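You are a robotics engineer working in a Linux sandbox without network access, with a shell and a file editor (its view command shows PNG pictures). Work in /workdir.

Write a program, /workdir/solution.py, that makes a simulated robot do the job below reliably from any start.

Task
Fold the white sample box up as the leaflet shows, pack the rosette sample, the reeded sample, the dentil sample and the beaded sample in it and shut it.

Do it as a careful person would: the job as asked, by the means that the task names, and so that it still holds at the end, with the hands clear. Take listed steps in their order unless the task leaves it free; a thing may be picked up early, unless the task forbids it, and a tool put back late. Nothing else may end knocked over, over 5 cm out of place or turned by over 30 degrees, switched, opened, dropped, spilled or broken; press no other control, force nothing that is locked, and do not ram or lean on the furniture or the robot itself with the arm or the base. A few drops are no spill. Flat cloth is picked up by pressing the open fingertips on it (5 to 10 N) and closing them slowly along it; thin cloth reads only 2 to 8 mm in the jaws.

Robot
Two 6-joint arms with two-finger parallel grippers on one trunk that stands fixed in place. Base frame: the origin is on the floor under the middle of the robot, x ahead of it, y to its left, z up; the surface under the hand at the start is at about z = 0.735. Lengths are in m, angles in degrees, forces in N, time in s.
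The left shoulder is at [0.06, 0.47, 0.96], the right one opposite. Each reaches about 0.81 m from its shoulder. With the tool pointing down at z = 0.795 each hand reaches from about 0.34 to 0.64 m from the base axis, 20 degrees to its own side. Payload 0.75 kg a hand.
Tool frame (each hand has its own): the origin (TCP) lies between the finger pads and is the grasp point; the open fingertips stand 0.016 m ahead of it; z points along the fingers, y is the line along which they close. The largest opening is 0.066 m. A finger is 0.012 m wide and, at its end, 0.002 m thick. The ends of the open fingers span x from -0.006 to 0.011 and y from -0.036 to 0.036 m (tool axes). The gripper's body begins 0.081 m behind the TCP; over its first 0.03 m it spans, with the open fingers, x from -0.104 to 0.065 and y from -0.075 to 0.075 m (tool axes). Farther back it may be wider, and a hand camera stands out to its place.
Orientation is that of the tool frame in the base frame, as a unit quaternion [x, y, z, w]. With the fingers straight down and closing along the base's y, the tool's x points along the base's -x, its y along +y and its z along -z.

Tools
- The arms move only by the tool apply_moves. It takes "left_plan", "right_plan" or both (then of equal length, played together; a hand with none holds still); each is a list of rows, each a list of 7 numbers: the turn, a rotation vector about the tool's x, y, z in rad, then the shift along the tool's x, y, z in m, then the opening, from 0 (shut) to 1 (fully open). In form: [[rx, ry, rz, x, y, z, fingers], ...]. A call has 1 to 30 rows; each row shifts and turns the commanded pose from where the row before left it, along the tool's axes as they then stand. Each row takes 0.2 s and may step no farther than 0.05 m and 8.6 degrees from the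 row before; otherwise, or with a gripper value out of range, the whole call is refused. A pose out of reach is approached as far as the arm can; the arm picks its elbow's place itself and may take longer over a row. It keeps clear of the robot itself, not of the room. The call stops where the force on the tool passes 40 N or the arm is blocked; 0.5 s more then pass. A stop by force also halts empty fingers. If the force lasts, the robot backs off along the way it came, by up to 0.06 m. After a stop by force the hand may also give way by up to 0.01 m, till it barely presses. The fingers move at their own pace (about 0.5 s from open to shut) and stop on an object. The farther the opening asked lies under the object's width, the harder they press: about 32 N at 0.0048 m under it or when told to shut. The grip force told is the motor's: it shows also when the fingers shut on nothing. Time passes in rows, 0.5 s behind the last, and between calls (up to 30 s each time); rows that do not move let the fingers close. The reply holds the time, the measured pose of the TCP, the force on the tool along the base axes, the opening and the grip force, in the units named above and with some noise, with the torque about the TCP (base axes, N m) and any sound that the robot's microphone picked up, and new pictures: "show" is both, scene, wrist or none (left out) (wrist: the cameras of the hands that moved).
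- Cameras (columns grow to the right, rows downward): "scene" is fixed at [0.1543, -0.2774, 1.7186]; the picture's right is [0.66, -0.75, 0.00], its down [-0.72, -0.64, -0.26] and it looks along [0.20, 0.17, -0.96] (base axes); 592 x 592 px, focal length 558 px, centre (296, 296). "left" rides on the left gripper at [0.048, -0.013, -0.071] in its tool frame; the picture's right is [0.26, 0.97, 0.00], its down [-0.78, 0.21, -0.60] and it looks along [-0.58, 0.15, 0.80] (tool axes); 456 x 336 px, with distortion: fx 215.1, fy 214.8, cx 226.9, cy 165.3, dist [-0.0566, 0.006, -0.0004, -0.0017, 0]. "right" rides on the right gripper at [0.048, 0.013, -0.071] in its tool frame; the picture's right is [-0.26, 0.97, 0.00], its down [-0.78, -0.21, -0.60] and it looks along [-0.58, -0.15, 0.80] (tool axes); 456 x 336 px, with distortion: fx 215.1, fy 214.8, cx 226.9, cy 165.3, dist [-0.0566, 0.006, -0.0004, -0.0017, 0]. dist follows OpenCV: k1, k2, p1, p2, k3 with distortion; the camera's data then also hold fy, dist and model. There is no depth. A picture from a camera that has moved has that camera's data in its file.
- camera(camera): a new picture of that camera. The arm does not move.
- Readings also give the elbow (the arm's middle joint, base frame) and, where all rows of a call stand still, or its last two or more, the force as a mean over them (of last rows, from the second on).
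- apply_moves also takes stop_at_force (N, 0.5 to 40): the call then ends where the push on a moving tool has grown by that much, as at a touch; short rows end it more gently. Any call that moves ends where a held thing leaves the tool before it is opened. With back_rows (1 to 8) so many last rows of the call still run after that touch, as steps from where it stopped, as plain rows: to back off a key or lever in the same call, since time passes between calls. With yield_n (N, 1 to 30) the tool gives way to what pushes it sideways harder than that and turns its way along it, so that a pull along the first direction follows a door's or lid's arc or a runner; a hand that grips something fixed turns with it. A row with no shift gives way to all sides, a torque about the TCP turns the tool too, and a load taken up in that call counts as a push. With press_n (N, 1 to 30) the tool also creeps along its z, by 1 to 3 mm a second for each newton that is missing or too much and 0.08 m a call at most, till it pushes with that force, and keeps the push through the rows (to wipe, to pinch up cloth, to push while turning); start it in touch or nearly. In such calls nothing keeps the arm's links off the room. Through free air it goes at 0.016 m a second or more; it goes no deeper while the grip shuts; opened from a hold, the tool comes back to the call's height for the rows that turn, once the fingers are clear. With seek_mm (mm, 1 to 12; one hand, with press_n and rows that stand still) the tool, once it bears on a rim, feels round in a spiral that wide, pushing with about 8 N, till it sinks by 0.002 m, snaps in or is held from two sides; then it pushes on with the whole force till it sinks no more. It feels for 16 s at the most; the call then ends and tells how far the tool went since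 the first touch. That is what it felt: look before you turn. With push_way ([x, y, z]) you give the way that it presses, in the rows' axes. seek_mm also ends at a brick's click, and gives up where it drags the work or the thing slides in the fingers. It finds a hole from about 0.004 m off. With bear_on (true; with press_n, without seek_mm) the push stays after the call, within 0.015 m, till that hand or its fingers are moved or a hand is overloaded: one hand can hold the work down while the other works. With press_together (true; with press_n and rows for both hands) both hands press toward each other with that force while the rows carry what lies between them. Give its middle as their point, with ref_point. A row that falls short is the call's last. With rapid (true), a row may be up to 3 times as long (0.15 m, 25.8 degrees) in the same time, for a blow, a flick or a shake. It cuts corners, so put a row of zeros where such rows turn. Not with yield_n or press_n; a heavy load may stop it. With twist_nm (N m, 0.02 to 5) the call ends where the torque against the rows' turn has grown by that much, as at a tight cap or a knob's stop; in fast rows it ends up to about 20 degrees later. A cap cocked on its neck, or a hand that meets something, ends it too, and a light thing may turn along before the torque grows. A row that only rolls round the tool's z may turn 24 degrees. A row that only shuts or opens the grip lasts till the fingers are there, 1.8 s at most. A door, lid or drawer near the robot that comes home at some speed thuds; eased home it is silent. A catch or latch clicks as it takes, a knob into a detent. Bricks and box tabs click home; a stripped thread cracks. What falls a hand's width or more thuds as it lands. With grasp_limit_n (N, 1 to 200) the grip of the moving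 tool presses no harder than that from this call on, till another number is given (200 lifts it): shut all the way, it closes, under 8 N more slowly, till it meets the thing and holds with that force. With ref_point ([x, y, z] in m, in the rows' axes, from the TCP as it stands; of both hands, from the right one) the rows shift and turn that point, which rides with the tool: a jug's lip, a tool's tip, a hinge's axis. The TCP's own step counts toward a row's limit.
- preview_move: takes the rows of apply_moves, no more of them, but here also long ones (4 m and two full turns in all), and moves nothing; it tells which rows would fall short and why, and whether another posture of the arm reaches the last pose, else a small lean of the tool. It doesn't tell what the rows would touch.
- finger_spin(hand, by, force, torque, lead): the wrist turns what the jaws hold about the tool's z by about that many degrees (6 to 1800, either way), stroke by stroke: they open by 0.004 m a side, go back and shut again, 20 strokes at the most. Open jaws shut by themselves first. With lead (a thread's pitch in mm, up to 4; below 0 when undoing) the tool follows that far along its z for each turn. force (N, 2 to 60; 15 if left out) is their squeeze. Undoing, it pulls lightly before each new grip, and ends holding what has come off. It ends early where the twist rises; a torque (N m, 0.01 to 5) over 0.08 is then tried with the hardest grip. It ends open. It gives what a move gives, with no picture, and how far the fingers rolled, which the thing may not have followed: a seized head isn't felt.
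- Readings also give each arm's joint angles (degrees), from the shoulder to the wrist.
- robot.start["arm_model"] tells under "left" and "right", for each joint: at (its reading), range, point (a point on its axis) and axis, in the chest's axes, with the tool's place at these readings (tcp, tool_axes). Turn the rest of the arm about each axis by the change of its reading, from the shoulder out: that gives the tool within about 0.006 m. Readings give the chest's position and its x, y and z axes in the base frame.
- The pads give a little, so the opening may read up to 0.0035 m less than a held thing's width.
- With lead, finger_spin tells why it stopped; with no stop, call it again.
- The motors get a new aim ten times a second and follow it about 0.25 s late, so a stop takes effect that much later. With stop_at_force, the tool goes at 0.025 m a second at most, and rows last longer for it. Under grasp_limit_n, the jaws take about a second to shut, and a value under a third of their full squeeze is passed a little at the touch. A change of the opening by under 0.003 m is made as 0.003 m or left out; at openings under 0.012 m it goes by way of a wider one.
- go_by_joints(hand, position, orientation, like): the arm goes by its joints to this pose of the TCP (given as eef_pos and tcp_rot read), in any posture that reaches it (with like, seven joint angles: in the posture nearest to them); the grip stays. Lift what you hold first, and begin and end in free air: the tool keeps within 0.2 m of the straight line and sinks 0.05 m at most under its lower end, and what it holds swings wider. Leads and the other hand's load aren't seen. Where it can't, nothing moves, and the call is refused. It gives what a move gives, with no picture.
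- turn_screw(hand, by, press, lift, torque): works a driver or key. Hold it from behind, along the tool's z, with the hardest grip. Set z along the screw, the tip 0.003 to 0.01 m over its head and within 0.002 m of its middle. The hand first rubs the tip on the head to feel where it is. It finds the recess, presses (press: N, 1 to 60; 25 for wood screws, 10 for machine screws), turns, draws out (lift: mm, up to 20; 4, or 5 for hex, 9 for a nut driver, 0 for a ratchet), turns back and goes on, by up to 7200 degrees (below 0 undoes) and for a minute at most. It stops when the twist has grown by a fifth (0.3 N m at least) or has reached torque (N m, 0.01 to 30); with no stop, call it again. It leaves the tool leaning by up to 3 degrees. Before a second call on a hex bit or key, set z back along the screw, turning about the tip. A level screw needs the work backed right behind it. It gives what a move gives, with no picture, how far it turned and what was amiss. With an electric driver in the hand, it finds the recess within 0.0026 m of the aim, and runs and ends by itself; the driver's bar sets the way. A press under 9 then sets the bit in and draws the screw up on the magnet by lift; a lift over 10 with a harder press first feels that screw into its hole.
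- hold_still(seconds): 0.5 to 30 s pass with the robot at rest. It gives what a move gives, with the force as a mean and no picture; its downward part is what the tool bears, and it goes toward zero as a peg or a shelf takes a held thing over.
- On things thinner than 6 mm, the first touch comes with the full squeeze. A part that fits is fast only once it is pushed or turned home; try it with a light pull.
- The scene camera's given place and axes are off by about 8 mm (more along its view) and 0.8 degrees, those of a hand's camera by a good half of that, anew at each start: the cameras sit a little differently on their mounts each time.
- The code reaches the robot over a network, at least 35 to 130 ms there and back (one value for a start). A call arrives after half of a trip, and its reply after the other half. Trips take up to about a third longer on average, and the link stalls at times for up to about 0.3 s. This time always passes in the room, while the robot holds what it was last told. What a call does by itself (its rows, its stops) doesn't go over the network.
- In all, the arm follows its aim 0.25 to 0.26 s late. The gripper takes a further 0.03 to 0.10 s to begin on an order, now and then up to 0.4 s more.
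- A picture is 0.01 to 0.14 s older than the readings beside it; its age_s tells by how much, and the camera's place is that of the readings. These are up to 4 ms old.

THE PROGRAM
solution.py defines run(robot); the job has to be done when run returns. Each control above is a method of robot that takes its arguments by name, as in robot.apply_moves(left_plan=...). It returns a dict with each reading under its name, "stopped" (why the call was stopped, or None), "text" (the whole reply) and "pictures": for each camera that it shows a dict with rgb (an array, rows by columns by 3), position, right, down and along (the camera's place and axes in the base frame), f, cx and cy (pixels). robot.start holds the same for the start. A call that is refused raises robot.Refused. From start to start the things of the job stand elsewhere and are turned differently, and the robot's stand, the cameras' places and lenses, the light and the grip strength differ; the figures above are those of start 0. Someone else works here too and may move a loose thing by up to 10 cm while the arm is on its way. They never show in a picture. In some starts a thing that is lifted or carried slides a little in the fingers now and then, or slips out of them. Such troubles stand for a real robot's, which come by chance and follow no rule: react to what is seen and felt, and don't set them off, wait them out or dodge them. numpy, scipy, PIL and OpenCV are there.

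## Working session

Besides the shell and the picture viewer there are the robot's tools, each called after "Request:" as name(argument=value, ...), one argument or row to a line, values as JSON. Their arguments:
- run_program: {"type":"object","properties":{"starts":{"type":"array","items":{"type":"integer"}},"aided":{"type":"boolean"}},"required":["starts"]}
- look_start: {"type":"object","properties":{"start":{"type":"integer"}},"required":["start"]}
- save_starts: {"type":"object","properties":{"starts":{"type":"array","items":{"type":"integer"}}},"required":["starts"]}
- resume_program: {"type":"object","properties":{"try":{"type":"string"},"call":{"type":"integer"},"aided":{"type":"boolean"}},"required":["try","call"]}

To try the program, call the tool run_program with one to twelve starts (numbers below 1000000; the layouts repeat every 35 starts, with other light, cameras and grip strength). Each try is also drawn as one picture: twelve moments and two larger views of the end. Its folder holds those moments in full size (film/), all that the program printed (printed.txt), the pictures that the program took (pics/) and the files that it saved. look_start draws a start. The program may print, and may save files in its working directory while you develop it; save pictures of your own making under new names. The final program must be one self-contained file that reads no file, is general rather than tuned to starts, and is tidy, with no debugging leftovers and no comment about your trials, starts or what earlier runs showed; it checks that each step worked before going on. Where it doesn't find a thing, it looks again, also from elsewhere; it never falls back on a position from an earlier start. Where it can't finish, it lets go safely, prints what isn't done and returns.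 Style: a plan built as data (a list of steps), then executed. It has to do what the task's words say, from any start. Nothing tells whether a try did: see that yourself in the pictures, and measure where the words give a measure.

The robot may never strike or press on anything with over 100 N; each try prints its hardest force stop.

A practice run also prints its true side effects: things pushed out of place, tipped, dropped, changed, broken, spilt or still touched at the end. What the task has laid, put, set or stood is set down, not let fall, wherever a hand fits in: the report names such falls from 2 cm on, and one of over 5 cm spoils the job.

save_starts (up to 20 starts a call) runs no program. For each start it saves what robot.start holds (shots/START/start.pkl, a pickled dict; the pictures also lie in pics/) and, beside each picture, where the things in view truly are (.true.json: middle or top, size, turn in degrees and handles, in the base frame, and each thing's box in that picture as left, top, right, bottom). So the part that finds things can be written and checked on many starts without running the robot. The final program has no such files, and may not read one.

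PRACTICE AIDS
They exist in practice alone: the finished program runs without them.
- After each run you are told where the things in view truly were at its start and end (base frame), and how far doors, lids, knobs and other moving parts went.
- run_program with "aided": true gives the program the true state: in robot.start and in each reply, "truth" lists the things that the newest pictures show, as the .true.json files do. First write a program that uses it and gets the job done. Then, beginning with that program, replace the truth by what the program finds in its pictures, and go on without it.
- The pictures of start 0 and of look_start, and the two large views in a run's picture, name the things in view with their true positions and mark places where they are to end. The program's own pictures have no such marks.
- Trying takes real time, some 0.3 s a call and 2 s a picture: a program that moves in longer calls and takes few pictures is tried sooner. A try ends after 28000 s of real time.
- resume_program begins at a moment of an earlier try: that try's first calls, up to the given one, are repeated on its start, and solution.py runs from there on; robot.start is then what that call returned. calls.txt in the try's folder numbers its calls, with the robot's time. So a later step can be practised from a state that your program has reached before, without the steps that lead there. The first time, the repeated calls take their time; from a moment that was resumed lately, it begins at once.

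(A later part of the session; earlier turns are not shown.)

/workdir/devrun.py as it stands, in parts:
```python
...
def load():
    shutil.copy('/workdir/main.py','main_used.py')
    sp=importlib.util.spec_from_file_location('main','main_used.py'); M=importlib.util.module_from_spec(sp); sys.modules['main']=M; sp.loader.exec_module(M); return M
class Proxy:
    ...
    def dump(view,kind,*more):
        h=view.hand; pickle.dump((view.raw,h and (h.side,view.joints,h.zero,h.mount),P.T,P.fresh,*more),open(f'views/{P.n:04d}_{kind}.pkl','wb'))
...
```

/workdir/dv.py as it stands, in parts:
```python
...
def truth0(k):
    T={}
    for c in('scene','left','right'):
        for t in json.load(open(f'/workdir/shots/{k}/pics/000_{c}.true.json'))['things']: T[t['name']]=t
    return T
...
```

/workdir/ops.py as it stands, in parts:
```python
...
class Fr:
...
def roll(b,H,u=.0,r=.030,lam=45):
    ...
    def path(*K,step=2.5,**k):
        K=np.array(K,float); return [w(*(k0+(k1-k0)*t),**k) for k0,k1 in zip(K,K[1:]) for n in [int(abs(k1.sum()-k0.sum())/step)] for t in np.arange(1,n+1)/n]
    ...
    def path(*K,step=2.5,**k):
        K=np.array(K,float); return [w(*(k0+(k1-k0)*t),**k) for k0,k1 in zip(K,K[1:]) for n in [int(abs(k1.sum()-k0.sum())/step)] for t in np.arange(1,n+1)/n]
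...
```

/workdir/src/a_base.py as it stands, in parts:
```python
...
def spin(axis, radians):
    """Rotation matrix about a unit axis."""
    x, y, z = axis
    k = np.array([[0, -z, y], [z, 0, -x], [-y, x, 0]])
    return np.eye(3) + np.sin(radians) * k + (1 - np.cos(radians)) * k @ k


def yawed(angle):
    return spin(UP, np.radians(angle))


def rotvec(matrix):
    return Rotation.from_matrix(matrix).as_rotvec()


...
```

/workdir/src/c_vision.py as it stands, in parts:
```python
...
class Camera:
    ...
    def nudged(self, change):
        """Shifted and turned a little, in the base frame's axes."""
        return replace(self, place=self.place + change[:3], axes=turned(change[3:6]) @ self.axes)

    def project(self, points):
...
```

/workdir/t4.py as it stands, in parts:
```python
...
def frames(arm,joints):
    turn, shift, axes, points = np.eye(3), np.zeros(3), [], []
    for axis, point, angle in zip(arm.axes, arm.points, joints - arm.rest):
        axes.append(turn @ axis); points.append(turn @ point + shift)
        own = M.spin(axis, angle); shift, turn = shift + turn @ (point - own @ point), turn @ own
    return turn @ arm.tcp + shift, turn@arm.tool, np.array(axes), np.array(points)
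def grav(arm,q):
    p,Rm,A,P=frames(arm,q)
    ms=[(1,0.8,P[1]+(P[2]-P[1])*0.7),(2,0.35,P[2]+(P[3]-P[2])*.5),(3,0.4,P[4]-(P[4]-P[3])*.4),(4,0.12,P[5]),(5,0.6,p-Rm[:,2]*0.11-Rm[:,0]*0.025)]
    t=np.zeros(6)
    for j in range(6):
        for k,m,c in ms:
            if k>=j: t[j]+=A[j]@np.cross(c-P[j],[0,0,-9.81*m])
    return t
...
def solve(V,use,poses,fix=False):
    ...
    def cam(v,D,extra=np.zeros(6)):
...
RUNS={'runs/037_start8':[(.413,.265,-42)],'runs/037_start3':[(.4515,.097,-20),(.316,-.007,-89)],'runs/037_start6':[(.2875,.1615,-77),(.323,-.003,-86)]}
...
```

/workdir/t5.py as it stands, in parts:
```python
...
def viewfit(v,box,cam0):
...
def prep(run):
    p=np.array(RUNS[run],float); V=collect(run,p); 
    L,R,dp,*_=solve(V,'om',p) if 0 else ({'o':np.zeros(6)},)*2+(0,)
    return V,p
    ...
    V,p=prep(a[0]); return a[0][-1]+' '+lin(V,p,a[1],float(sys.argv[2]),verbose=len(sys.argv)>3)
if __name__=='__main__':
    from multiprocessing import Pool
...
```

```bash
cd /workdir; export OMP_NUM_THREADS=1; time python3 t5.py omefgh,omefga,omefgha,omefghat,omefghats,omefghatb,omefhat,omghat,omefghatq 0.0005 | cut -c1-140;  python3 t5.py omefghats 0.0005 v
```

```text
8 omefgh   ev -1293 chi 15.8 box [[5.3, 13.7]] sd [ 6.4 10.9] mount [ 5.6 -3.  -6.1] [0. 0. 0.]
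8 omefga   ev -1237 chi 17.1 box [[4.3, 15.2]] sd [ 5.6 10.5] mount [ 4.9 -2.1 -5.4] [0. 0. 0.]
8 omefgha  ev -1306 chi 13.5 box [[4.9, 14.7]] sd [ 6.4 10.9] mount [ 5.6 -2.5 -6.4] [0. 0. 0.]
8 omefghat ev -1303 chi 13.4 box [[4.8, 14.7]] sd [ 6.4 10.9] mount [ 5.6 -2.5 -5.4] [0. 0. 0.]
8 omefghats ev -1309 chi 12.7 box [[4.3, 15.4]] sd [ 6.4 10.9] mount [ 5.5 -2.3 -6. ] [0. 0. 0.]
8 omefghatb ev -1295 chi 12.9 box [[4.7, 15.0]] sd [ 6.4 10.9] mount [ 5.6 -2.6 -5.6] [0. 0. 0.]
8 omefhat  ev -1252 chi 16.6 box [[5.2, 13.7]] sd [ 6.4 10.9] mount [ 6.1 -2.6 -6.3] [0. 0. 0.]
8 omghat   ev -1160 chi 21.7 box [[5.2, 15.3]] sd [ 6.4 10.9] mount [ 4.4 -2.6 -4.3] [0. 0. 0.]
8 omefghatq ev -1315 chi 11.8 box [[4.2, 13.8]] sd [ 6.4 10.9] mount [ 5.2 -2.2 -4.5] [0. 0. 0.]
3 omefgh   ev -1368 chi 13.7 box [[2.2, -2.4], [3.7, -3.3]] sd [2.2 2.5] mount [-0.9  2.8  1.6] [  2.6   6.2 -10.5]
3 omefga   ev -1366 chi 12.8 box [[2.2, -2.7], [3.7, -3.6]] sd [0.6 0.7] mount [-1.1  2.9  3.6] [ 2.4  6.3 -9.8]
3 omefgha  ev -1370 chi 11.9 box [[2.4, -1.6], [4.0, -2.8]] sd [2.2 2.5] mount [-1.   2.9  2.3] [ 2.3  6.3 -8.9]
3 omefghat ev -1372 chi 11.6 box [[1.9, -0.9], [3.6, -1.9]] sd [2.2 2.6] mount [-1.1  3.   0.9] [ 2.4  6.2 -8.2]
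3 omefghats ev -1370 chi 11.3 box [[1.7, -1.0], [3.4, -1.9]] sd [2.3 2.6] mount [-1.1  3.   0.9] [ 2.4  6.2 -8.2]
3 omefghatb ev -1367 chi 10.0 box [[1.8, -1.0], [3.7, -2.2]] sd [2.3 2.6] mount [-1.4  3.1  1.4] [ 2.5  6.4 -7.9]
3 omefhat  ev -1366 chi 13.1 box [[2.0, -0.6], [3.2, -1.6]] sd [2.2 2.6] mount [-0.6  3.   0.5] [ 2.6  6.2 -9. ]
3 omghat   ev -1322 chi 14.6 box [[1.7, -0.1], [3.5, -1.0]] sd [2.2 2.6] mount [-1.6  3.1  0.4] [ 2.1  6.1 -8. ]
3 omefghatq ev -1365 chi 10.5 box [[1.9, -0.8], [3.5, -2.0]] sd [2.3 2.7] mount [-1.   3.1  1.7] [ 2.4  6.3 -7.7]
6 omefgh   ev -1507 chi 16.6 box [[-3.5, 2.2], [-4.1, -1.1]] sd [2.2 2.4] mount [-4.   6.6  0.8] [ 1.9 -2.9 -3.5]
6 omefga   ev -1448 chi 17.0 box [[-4.2, 2.9], [-3.5, -0.4]] sd [0.5 0.5] mount [-3.8  6.9  4. ] [ 1.1 -3.  -1. ]
6 omefgha  ev -1553 chi 12.5 box [[-4.8, 2.8], [-4.4, -0.0]] sd [2.2 2.5] mount [-3.6  6.7  1.8] [ 1.6 -3.  -3.1]
6 omefghat ev -1563 chi 11.7 box [[-6.1, 2.0], [-5.7, 0.0]] sd [2.2 2.5] mount [-3.5  6.9 -0.2] [ 1.5 -3.  -3.9]
6 omefghats ev -1559 chi 11.4 box [[-6.2, 2.1], [-5.8, 0.1]] sd [2.2 2.5] mount [-3.5  6.8 -0.2] [ 1.5 -3.  -3.9]
6 omefghatb ev -1546 chi 10.7 box [[-5.8, 1.6], [-5.6, -0.5]] sd [2.2 2.5] mount [-3.7  6.8  0.1] [ 1.3 -3.1 -3.9]
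6 omefhat  ev -1571 chi 12.7 box [[-6.1, 1.9], [-5.8, -0.1]] sd [2.2 2.5] mount [-3.4  6.8  0.1] [ 1.5 -3.1 -3.5]
6 omghat   ev -1531 chi 13.4 box [[-5.8, 1.6], [-5.4, -0.4]] sd [2.2 2.5] mount [-3.5  6.9 -0.3] [ 1.3 -3.2 -3.6]
6 omefghatq ev -1561 chi 10.5 box [[-6.9, 2.3], [-6.3, 0.5]] sd [2.3 2.6] mount [-3.6  6.8  0.1] [ 1.6 -3.1 -3.8]
8 omefghats ev -1309 chi 12.7 box [[4.3, 15.4]] sd [ 6.4 10.9] mount [ 5.5 -2.3 -6. ] [0. 0. 0.]
      e [-0.4] [0.0]
      f [11.29] [0.0]
      g [0.0, 0.14, 0.2, 1.02, 0.68, -1.13] [0.0, 0.0, 0.0, 0.0, 0.0, 0.0]
      h [-0.0, -0.01, 0.06, 9.11, 1.91] [0.0, 0.0, 0.0, 0.0, 0.0]
      a [-2.82, 0.81, 1.36, 1.32, -0.84, 0.0, 1.36, -0.53, 0.03, 2.82, -2.17, 0.92, -2.13, -5.9, 0.65] [0.0, 0.0, 0.0, 0.0, 0.0, 0.0, 0.0, 0.0, 0.0, 0.0, 0.0, 0.0, 0.0, 0.0, 0.0]
      t [-0.14, -0.05, -0.97] [0.0, 0.0, 0.0]
      s [0.0, -0.01, -0.0, 0.09, -0.04, 0.02] [0.0, 0.0, 0.0, 0.0, 0.0, 0.0]
3 omefghats ev -1370 chi 11.3 box [[1.7, -1.0], [3.4, -1.9]] sd [2.3 2.6] mount [-1.1  3.   0.9] [ 2.4  6.2 -8.2]
      e [-0.32] [-0.29]
      f [7.34] [4.53]
      g [0.0, 0.06, -0.0, 0.34, 0.29, 0.26] [0.0, 0.04, -0.14, 0.06, 0.83, 0.1]
      h [-0.15, -0.58, -2.43, 1.16, 6.12] [0.14, 0.58, 0.92, 3.85, -1.1]
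      a [-1.24, 0.81, -0.52, -3.34, -1.28, 0.0, 1.66, 0.46, 0.5, 1.68, -1.03, -1.55, 2.28, 0.15, -0.09] [0.9, -0.42, 2.06, 1.59, 0.15, 0.0, 0.27, 0.44, 0.36, -0.03, 0.1, 3.23, -0.57, -3.29, -0.89]
      t [-1.83, -0.73, 0.2] [-0.41, 0.54, -1.12]
      s [0.0, -0.01, 0.0, -0.03, -0.02, 0.08] [0.0, -0.0, 0.0, 0.05, 0.02, 0.13]
6 omefghats ev -1559 chi 11.4 box [[-6.2, 2.1], [-5.8, 0.1]] sd [2.2 2.5] mount [-3.5  6.8 -0.2] [ 1.5 -3.  -3.9]
      e [-0.31] [-0.22]
      f [1.54] [3.86]
      g [0.0, 0.03, -0.12, -0.45, -0.33, -0.17] [0.0, 0.02, 0.07, -0.17, 0.03, 0.2]
      h [-0.21, -1.49, -5.69, 0.32, 1.41] [0.22, 1.49, -5.61, 3.5, 14.28]
      a [-4.25, -2.38, -2.55, 3.48, 0.11, 0.0, 2.81, 1.91, 1.08, 2.01, -7.28, -1.67, -0.13, 2.37, 0.02] [0.48, -1.8, 0.15, 0.01, -0.17, 0.0, -1.39, -0.52, -0.32, 1.52, 0.79, -3.26, 0.2, 0.01, -0.42]
      t [-1.86, -1.6, 0.17] [-2.15, -0.47, -0.17]
      s [0.0, -0.0, 0.0, 0.04, 0.05, 0.1] [0.0, -0.0, -0.0, -0.02, -0.02, 0.03]
real	0m20.051s
user	0m36.124s
sys	0m0.128s
```

```bash
cd /workdir; cat > t6.py <<'EOF'
from t5 import *
import matplotlib; 
EOF
cat > t6.py <<'EOF'
from t5 import *
rows=[]
for run in RUNS:
    V,p=prep(run); 
    for v in V:
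        box=M.Box(*p[min(v['ser'],len(p)-1)]); x,J,w,r=viewfit(v,box,v['told']); cam=v['told'].nudged(x[:6]); x,J,w,r=viewfit(v,box,cam); cam=cam.nudged(x[:6])
        W=box.at(0,0)+v['P']@M.yawed(box.yaw).T
        i=M.cKDTree(M.RIM).query(v['P'][:,:2])[1]; n=np.c_[M.RIM_WAY[i,1],-M.RIM_WAY[i,0],0*i]@M.yawed(box.yaw).T
        px=cam.project(W); dn=((cam.project(W+n*.001)-px)*v['N']).sum(1); dz=((cam.project(W-M.UP*.001)-px)*v['N']).sum(1)
        rows.append(dict(J=J,w=w,r=r,dn=dn,dz=dz,i=i,run=run,side=v['side'],px=px))
seg=[];k=0
for name,pan in M.PANELS.items():
    o=pan.outline
    for a,b in zip(o,np.roll(o,-1,0)):
        c=int(np.ceil(np.linalg.norm(b-a)/.003)); m=(a+b)/2; key=(name.replace('left ','').replace('right ',''),round(abs(m[0])*1e3,1),round(m[1]*1e3,1)); seg+=[key]*c
keys=sorted(set(seg)); sid=np.array([keys.index(s) for s in seg])
def fit(cols,prior):
    A=np.diag(np.array(prior,float)**-2); B=0; Z=[]
    for d in rows:
        G=cols(d); J=d['J'][:,:6]; w=d['w']; Pj=np.linalg.solve(J.T*w@J,J.T*w); G=G-J@(Pj@G); A=A+G.T*w@G/.3; B=B-G.T*w@d['r']/.3; Z.append((G,w,d['r']))
    t=np.linalg.solve(A,B); return t,np.sqrt(np.diag(np.linalg.inv(A))),np.sqrt(sum((w*(r+G@t)**2).sum() for G,w,r in Z)/sum(w.sum() for _,w,_ in Z))
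base=lambda d:np.c_[d['J'][:,6],d['J'][:,7]*.001,d['dn'],np.maximum(d['dz'],0),np.minimum(d['dz'],0)]
print('none',fit(lambda d:base(d)[:,:1]*0,[1])[2]); print('e f out near far',*fit(base,[1,10,1,3,3]))
t,s,c=fit(lambda d:np.c_[base(d),np.eye(len(keys))[sid[d['i']]]*d['dn'][:,None]],[1,10,.01,3,3]+[.7]*len(keys)); print(t[:5],s[:5],c)
for k,a,b in zip(keys,t[5:],s[5:]):
    if b<.4: print(k,round(a,2),round(b,2))
EOF
OMP_NUM_THREADS=1 python3 t6.py
```

```text
none 0.2066713943592765
e f out near far [-0.489  4.501  0.201  0.619 -0.537] [0.043 0.744 0.049 2.122 2.122] 0.1945632995034751
[-0.074  0.923 -0.001  0.058 -0.143] [0.057 0.818 0.01  2.123 2.122] 0.10972496556372657
('back ear', np.float64(95.5), np.float64(94.8)) 0.56 0.14
('back ear', np.float64(111.8), np.float64(122.5)) 0.37 0.22
('back ear', np.float64(132.9), np.float64(112.7)) -0.77 0.17
('back ear', np.float64(137.8), np.float64(85.0)) -0.74 0.14
('back wall', np.float64(0.0), np.float64(118.8)) 0.5 0.25
('back wall', np.float64(92.5), np.float64(94.8)) -0.64 0.15
('base', np.float64(92.5), np.float64(0.1)) -0.56 0.34
('front ear', np.float64(95.5), np.float64(-97.1)) 0.56 0.15
('front ear', np.float64(111.8), np.float64(-127.2)) 1.32 0.25
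('front ear', np.float64(132.9), np.float64(-117.4)) -0.35 0.2
('front ear', np.float64(137.8), np.float64(-87.2)) -0.75 0.14
('front wall', np.float64(0.0), np.float64(-119.7)) 0.33 0.33
('inner wall', np.float64(0.0), np.float64(-170.0)) 0.9 0.28
('inner wall', np.float64(51.0), np.float64(-173.0)) 0.83 0.28
('inner wall', np.float64(77.2), np.float64(-170.0)) 0.87 0.28
('inner wall', np.float64(87.8), np.float64(-147.0)) -0.06 0.11
('lid', np.float64(0.0), np.float64(253.0)) -0.44 0.3
('lid', np.float64(88.5), np.float64(185.1)) -0.51 0.12
('lid flap', np.float64(0.0), np.float64(290.0)) 0.88 0.31
('lid flap', np.float64(77.5), np.float64(270.5)) -0.47 0.15
('lid wing', np.float64(91.0), np.float64(124.8)) -0.76 0.22
('lid wing', np.float64(100.0), np.float64(128.6)) -1.01 0.19
('lid wing', np.float64(106.8), np.float64(238.0)) -0.02 0.28
('lid wing', np.float64(107.8), np.float64(135.5)) -1.01 0.15
('lid wing', np.float64(114.9), np.float64(144.9)) -0.94 0.14
('lid wing', np.float64(122.9), np.float64(158.8)) -0.98 0.12
('lid wing', np.float64(127.5), np.float64(198.8)) -1.07 0.13
('side', np.float64(115.0), np.float64(69.0)) -0.08 0.35
('side', np.float64(139.5), np.float64(0.0)) -0.61 0.13
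('wall top', np.float64(89.0), np.float64(-122.0)) -0.07 0.15
```

```bash
cd /workdir; python3 -c "
from dv import *
T=truth0(3)
for k,v in T.items():
    if 'box' in k and ('lid' in k or k.endswith('box') or 'inner' in k or 'right' in k): print({a:b for a,b in v.items() if a!='box'})
" | cut -c1-420; sed -n 1,25p vis.py | cut -c1-260
```

```text
{'name': 'white sample box', 'centre': [0.451, 0.098, 0.736], 'size': [0.183, 0.143, 0.003], 'yaw': -20.0, 'tilt': 0, 'foot_top_z': [0.735, 0.738]}
{'name': 'white sample box inner wall', 'centre': [0.399, -0.041, 0.736], 'handles': [[0.393, -0.056, 0.736]], 'moves': 'turns', 'axis': [-0.94, 0.35, 0.0], 'pivot': [0.407, -0.02, 0.736], 'now': 0.0, 'shut_open': [90.0, 0.0]}
{'name': 'white sample box right front ear', 'centre': [0.524, -0.034, 0.736], 'handles': [[0.512, -0.054, 0.736]], 'moves': 'turns', 'axis': [-0.94, 0.35, 0.0], 'pivot': [0.535, -0.007, 0.736], 'now': -0.0, 'shut_open': [90.0, 0.0]}
{'name': 'white sample box right side', 'centre': [0.559, 0.058, 0.736], 'moves': 'turns', 'axis': [-0.35, -0.94, 0.0], 'pivot': [0.536, 0.066, 0.736], 'now': 0.0, 'shut_open': [90.0, 0.0]}
import numpy as np, cv2
from scipy.spatial.transform import Rotation as R
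from scipy.optimize import least_squares
from scipy import ndimage as ndi
HALF=np.array([(0,-.170),(.034,-.170),(.035,-.173),(.067,-.173),(.068,-.170),(.0865,-.170),(.089,-.1252),(.089,-.1187),(.0925,-.1187),(.0925,-.069),
 (.0955,-.069),(.0955,-.1272),(.128,-.1272),(.1378,-.1075),(.1378,-.068),(.1395,-.068),(.1395,.068),(.1378,.068),(.1378,.103),(.128,.1225),(.0955,.1225),(.0955,.069),
 (.0925,.069),(.0925,.1184),(.0885,.1184),(.0885,.124),(.096,.126),(.104,.1312),(.1115,.1398),(.1183,.150),(.1275,.1675),(.1275,.230),(.0885,.245),(.0885,.252),(.083,.252),(.072,.290),(0,.290)])
OUT=np.vstack([HALF,HALF[::-1][1:-1]*[-1,1]])
def camR(c): return np.array([c['right'],c['down'],c['along']]).T
def projq(c,q):
    z=np.maximum(q[...,2],1e-3); x=q[...,0]/z; y=q[...,1]/z
    if 'dist' in c:
        k1,k2,p1,p2,k3=c['dist']; r=np.minimum(x*x+y*y,4); f=1+k1*r+k2*r*r+k3*r**3
        x,y=x*f+2*p1*x*y+p2*(r+2*x*x),y*f+p1*(r+2*y*y)+2*p2*x*y
    return np.stack([c['f']*x+c['cx']-0.5,c.get('fy',c['f'])*y+c['cy']-0.5],-1)
def proj(c,P,pose=None):
    p,Rm=pose if pose is not None else (np.array(c['position']),camR(c))
    return projq(c,(P-p)@Rm)
def boxpts(uv,cen,yaw,z=0.738):
    a=np.radians(yaw); return np.c_[cen[0]+uv[:,0]*np.cos(a)-uv[:,1]*np.sin(a),cen[1]+uv[:,0]*np.sin(a)+uv[:,1]*np.cos(a),np.full(len(uv),z)]
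def dense(poly,step=0.004):
    P=[];N=[]
    for a,b in zip(poly,np.roll(poly,-1,0)):
        L=np.linalg.norm(b-a); n=max(1,int(L/step)); t=(np.arange(n)+.5)/n
        P.append(a+t[:,None]*(b-a)); N.append(np.tile([(b-a)[1]/L,-(b-a)[0]/L],(n,1)))
```

```bash
cd /workdir; cat > t7.py <<'EOF'
from t5 import *
seg=[]
for name,pan in M.PANELS.items():
    o=pan.outline
    for a,b in zip(o,np.roll(o,-1,0)):
        c=int(np.ceil(np.linalg.norm(b-a)/.003)); m=(a+b)/2; seg+=[(name.replace('left ','').replace('right ',''),float(round(abs(m[0])*1e3,1)),float(round(m[1]*1e3,1)))]*c
keys=sorted(set(seg)); sid=np.array([keys.index(s) for s in seg]); NS=len(keys)+3
def links(arm,q):
    turn,shift,out=np.eye(3),np.zeros(3),[]
    for a,p,t in zip(arm.axes,arm.points,q-arm.rest):
        out.append((turn,turn@p+shift,turn@a)); own=M.spin(a,t); shift,turn=shift+turn@(p-own@p),turn@own
    return out
def data():
    f='/tmp/t7.pkl'
    if os.path.exists(f): return pickle.load(open(f,'rb'))
    D=[]
    for ri,run in enumerate(RUNS):
        V,p=prep(run); L,R,dp,*_=solve(V,'om',p)
        for v in V:
            ser=min(v['ser'],len(p)-1); box=M.Box(*p[ser]); z=(R if v['side']=='right' else L)['o']; arm=v['arm']
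            read,ra,_,_=frames(arm,v['q']); true,ta,Ax,P=frames(arm,v['q']+z); turn=ta@ra.T; c=v['told']; cam0=replace(c,place=true+turn@(c.place-read),axes=turn@c.axes)
            x,J,w,r=viewfit(v,box,cam0); cam=cam0.nudged(x[:6]); x2,J,w,r=viewfit(v,box,cam); cam=cam.nudged(x2[:6])
            x=np.r_[cam.place-cam0.place,M.rotvec(cam.axes@cam0.axes.T)]
            W=box.at(0,0)+v['P']@M.yawed(box.yaw).T; i=M.cKDTree(M.RIM).query(v['P'][:,:2])[1]; n=np.c_[M.RIM_WAY[i,1],-M.RIM_WAY[i,0],0*i]@M.yawed(box.yaw).T
            px=cam.project(W); dn=((cam.project(W+n*.001)-px)*v['N']).sum(1); dz=((cam.project(W-M.UP*.001)-px)*v['N']).sum(1)
            S=np.c_[J[:,6],J[:,7]*.001,np.maximum(dz,0),np.eye(len(keys))[sid[i]]*dn[:,None]]
            rig=lambda a,o:np.r_[np.cross(a,cam.place-o),a]; Z=np.zeros((3,3)); lk=links(arm,v['q']+z)
            D.append(dict(ri=ri,k=int(v['side']=='right'),ser=ser,J=J[:,:6],w=w,r=r,x=x,S=S,z=z,Jq=np.array([rig(a,o) for _,o,a in lk]).T,Jm=np.block([[ta,Z],[Z,ta]]),g=grav(arm,v['q']),drift=v['drift'],
                Js=np.array([np.r_[e,0,0,0] for t,o,a in lk for e in t.T]).T,Jr=np.array([rig(e,o) for t,o,a in lk for e in t.T]).T,Jb=-np.column_stack([np.eye(6)[0],np.eye(6)[1],rig(M.UP,box.at(0,0))])))
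    pickle.dump(D,open(f,'wb')); return D
def go(D,s0=.002,s1=.001,r0=.004,r1=.003,g=0,gw=0,b=0,s=0,jn=.0004,cn=.0002,m=.004,segsd=1.5,show=False,over=2):
    sc=np.r_[[.03]*6,[m]*3,[.007]*3,[s0]*3,[s1]*15,[r0]*3,[r1]*15,[g]*3,[gw]*3,[b]*6,[s]*6]; n=len(sc); per=2*n+6; N=NS+3*per
    ss=np.r_[.3,3,1,[segsd]*len(keys)]; bs=np.array([.0006,.0006,.006]); A=np.eye(N); B=np.zeros(N); c=0; ld=0; seen=set()
    for d in D:
        o=NS+d['ri']*per; G=np.zeros((6,N)); a=o+d['k']*n
        G[:,a:a+n]=np.c_[d['Jq'],d['Jm'],d['Js'],d['Jr'],d['Jq']*d['g'],d['Jq']*d['drift'],d['Jq']*np.tanh(d['g']/.03)]*sc; G[:,o+2*n+3*d['ser']:][:,:3]=d['Jb']*bs
        x=d['x']+d['Jq']@d['z']; J,w=d['J'],d['w']/(.12**2*over); y=J@x-d['r']; F=J@G; F[:,:NS]=d['S']*ss
        Cn=d['Jq']@d['Jq'].T*jn**2+np.diag([cn]*3+[cn*1.5]*3)**2; K=np.linalg.inv(np.linalg.inv(Cn)+J.T*w@J); Jw=J.T*w; act=np.abs(F).sum(0)>0; F=F[:,act]
        A[np.ix_(act,act)]+=F.T*w@F-(Jw@F).T@K@(Jw@F); B[act]+=F.T*w@y-(Jw@F).T@K@(Jw@y); c+=y@(w*y)-(Jw@y)@K@(Jw@y); ld+=np.linalg.slogdet(Cn)[1]-np.linalg.slogdet(K)[1]
    t=np.linalg.solve(A,B); ev=c-B@t+ld+np.linalg.slogdet(A)[1]
    if show:
        sd=np.sqrt(np.diag(np.linalg.inv(A))); print('e f near',(t[:3]*ss[:3]).round(2),(sd[:3]*ss[:3]).round(2))
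        for k,a,b_ in zip(keys,t[3:]*segsd,sd[3:]*segsd):
            if b_<.6: print(k,round(a,2),round(b_,2))
        for ri in range(3):
            for k in(0,1):
                p=t[NS+ri*per+k*n:][:n]*sc; print(ri,k,'zero',np.degrees(p[:6]).round(1),'mount',(p[6:9]*1e3).round(1),'base',(p[12:15]*1e3).round(1),np.degrees(p[30:33]).round(2),'g',np.degrees(p[48:54]).round(2))
    return ev
if __name__=='__main__':
    D=data(); P=dict(s0=.002,s1=.001,r0=.004,r1=.003,g=.001,gw=.005,b=.0005,s=.0005,jn=.0004,cn=.0002,m=.004); best=go(D,**P)
    for it in range(3):
        for k in P:
            for f in(1.6,1/1.6):
                while 1:
                    e=go(D,**{**P,k:P[k]*f})
                    if e<best-.3: best=e; P[k]*=f
                    else: break
        print(round(best),{k:round(v,5) for k,v in P.items()})
    go(D,**P,show=True)
    for z in(('s0','r0'),('s1',),('r1',),('g','gw'),('b',),('s',),('s0','r0','s1','r1')): print(z,round(go(D,**{**P,**{k:0 for k in z}})-best))
EOF
OMP_NUM_THREADS=1 python3 t7.py
```

```text
8945 {'s0': 0.0032, 's1': 0.0001, 'r0': 0.0064, 'r1': 0.00073, 'g': 0.0001, 'gw': 0.00195, 'b': 3e-05, 's': 0.0002, 'jn': 0.00016, 'cn': 0.0002, 'm': 0.004}
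8943 {'s0': 0.0032, 's1': 0.00015, 'r0': 0.0064, 'r1': 0.00073, 'g': 0.00015, 'gw': 0.00195, 'b': 3e-05, 's': 0.0002, 'jn': 0.00016, 'cn': 0.0002, 'm': 0.004}
8943 {'s0': 0.0032, 's1': 0.00015, 'r0': 0.0064, 'r1': 0.00073, 'g': 0.00015, 'gw': 0.00195, 'b': 3e-05, 's': 0.0002, 'jn': 0.00016, 'cn': 0.0002, 'm': 0.004}
e f near [0.01 0.36 0.09] [0.02 0.22 0.04]
('back ear', 95.5, 94.8) 0.58 0.05
('back ear', 111.8, 122.5) 0.56 0.35
('back ear', 132.9, 112.7) -0.74 0.17
('back ear', 137.8, 85.0) -0.85 0.06
('back wall', 0.0, 118.8) 0.72 0.35
('back wall', 92.5, 94.8) -0.77 0.06
('base', 92.5, 0.1) -0.82 0.12
('front ear', 95.5, -97.1) 0.55 0.05
('front ear', 111.8, -127.2) 1.13 0.35
('front ear', 132.9, -117.4) -0.5 0.17
('front ear', 137.8, -87.2) -0.86 0.07
('front wall', 0.0, -119.7) 0.1 0.36
('inner wall', 0.0, -170.0) 0.74 0.36
('inner wall', 34.5, -171.5) 0.79 0.24
('inner wall', 51.0, -173.0) 0.67 0.36
('inner wall', 67.5, -171.5) -0.01 0.51
('inner wall', 77.2, -170.0) 0.71 0.36
('inner wall', 87.8, -147.0) -0.17 0.05
('lid', 0.0, 253.0) -0.23 0.36
('lid', 88.5, 185.1) -0.62 0.05
('lid flap', 0.0, 290.0) 1.15 0.37
('lid flap', 77.5, 270.5) -0.47 0.12
('lid wing', 91.0, 124.8) -1.14 0.34
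('lid wing', 100.0, 128.6) -1.38 0.29
('lid wing', 106.8, 238.0) 0.2 0.34
('lid wing', 107.8, 135.5) -1.33 0.23
('lid wing', 114.9, 144.9) -1.24 0.19
('lid wing', 122.9, 158.8) -1.25 0.16
('lid wing', 127.5, 198.8) -1.18 0.06
('side', 115.0, 69.0) 0.14 0.36
('side', 139.5, 0.0) -0.7 0.07
('wall top', 89.0, -122.0) -0.17 0.06
0 0 zero [ 1.7 -0.6 -0.1 -4.4 -0.5  4.9] mount [ 3.7 -2.2 -4.4] base [-1.5 -1.5  0.5] [ 0.49  0.55 -0.08] g [ 0.    0.01 -0.    0.05 -0.09 -0.02]
0 1 zero [0. 0. 0. 0. 0. 0.] mount [0. 0. 0.] base [0. 0. 0.] [0. 0. 0.] g [0. 0. 0. 0. 0. 0.]
1 0 zero [ 0.2 -0.3 -0.2 -0.  -1.9 -1.6] mount [-2.   3.4  4.4] base [-5.7  2.8  0.2] [ 0.    0.37 -0.01] g [ 0.    0.   -0.    0.1  -0.05  0.03]
1 1 zero [-0.4  0.3 -0.5  0.5  0.8 -0. ] mount [ 1.7  6.1 -9.6] base [-1.   1.1 -1.1] [ 0.06 -0.15 -0.02] g [ 0.   -0.   -0.   -0.01  0.12 -0.01]
2 0 zero [ 0.2  0.1 -0.1 -0.8  1.6 -0.3] mount [-4.1  5.9  2.9] base [ 4.8  0.3 -0.1] [ 0.05  0.09 -0.01] g [ 0.   -0.01 -0.    0.13 -0.04  0.05]
2 1 zero [-0.7 -0.8 -0.4  2.7  2.  -0.2] mount [ 0.8 -3.2  0.2] base [ 5.6 -2.  -1.8] [ 0.12  0.86 -0.03] g [ 0.    0.01  0.   -0.09  0.06  0.01]
('s0', 'r0') 1579
('s1',) 6
('r1',) 24
('g', 'gw') 18
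('b',) 0
('s',) 1
('s0', 'r0', 's1', 'r1') 3382
```

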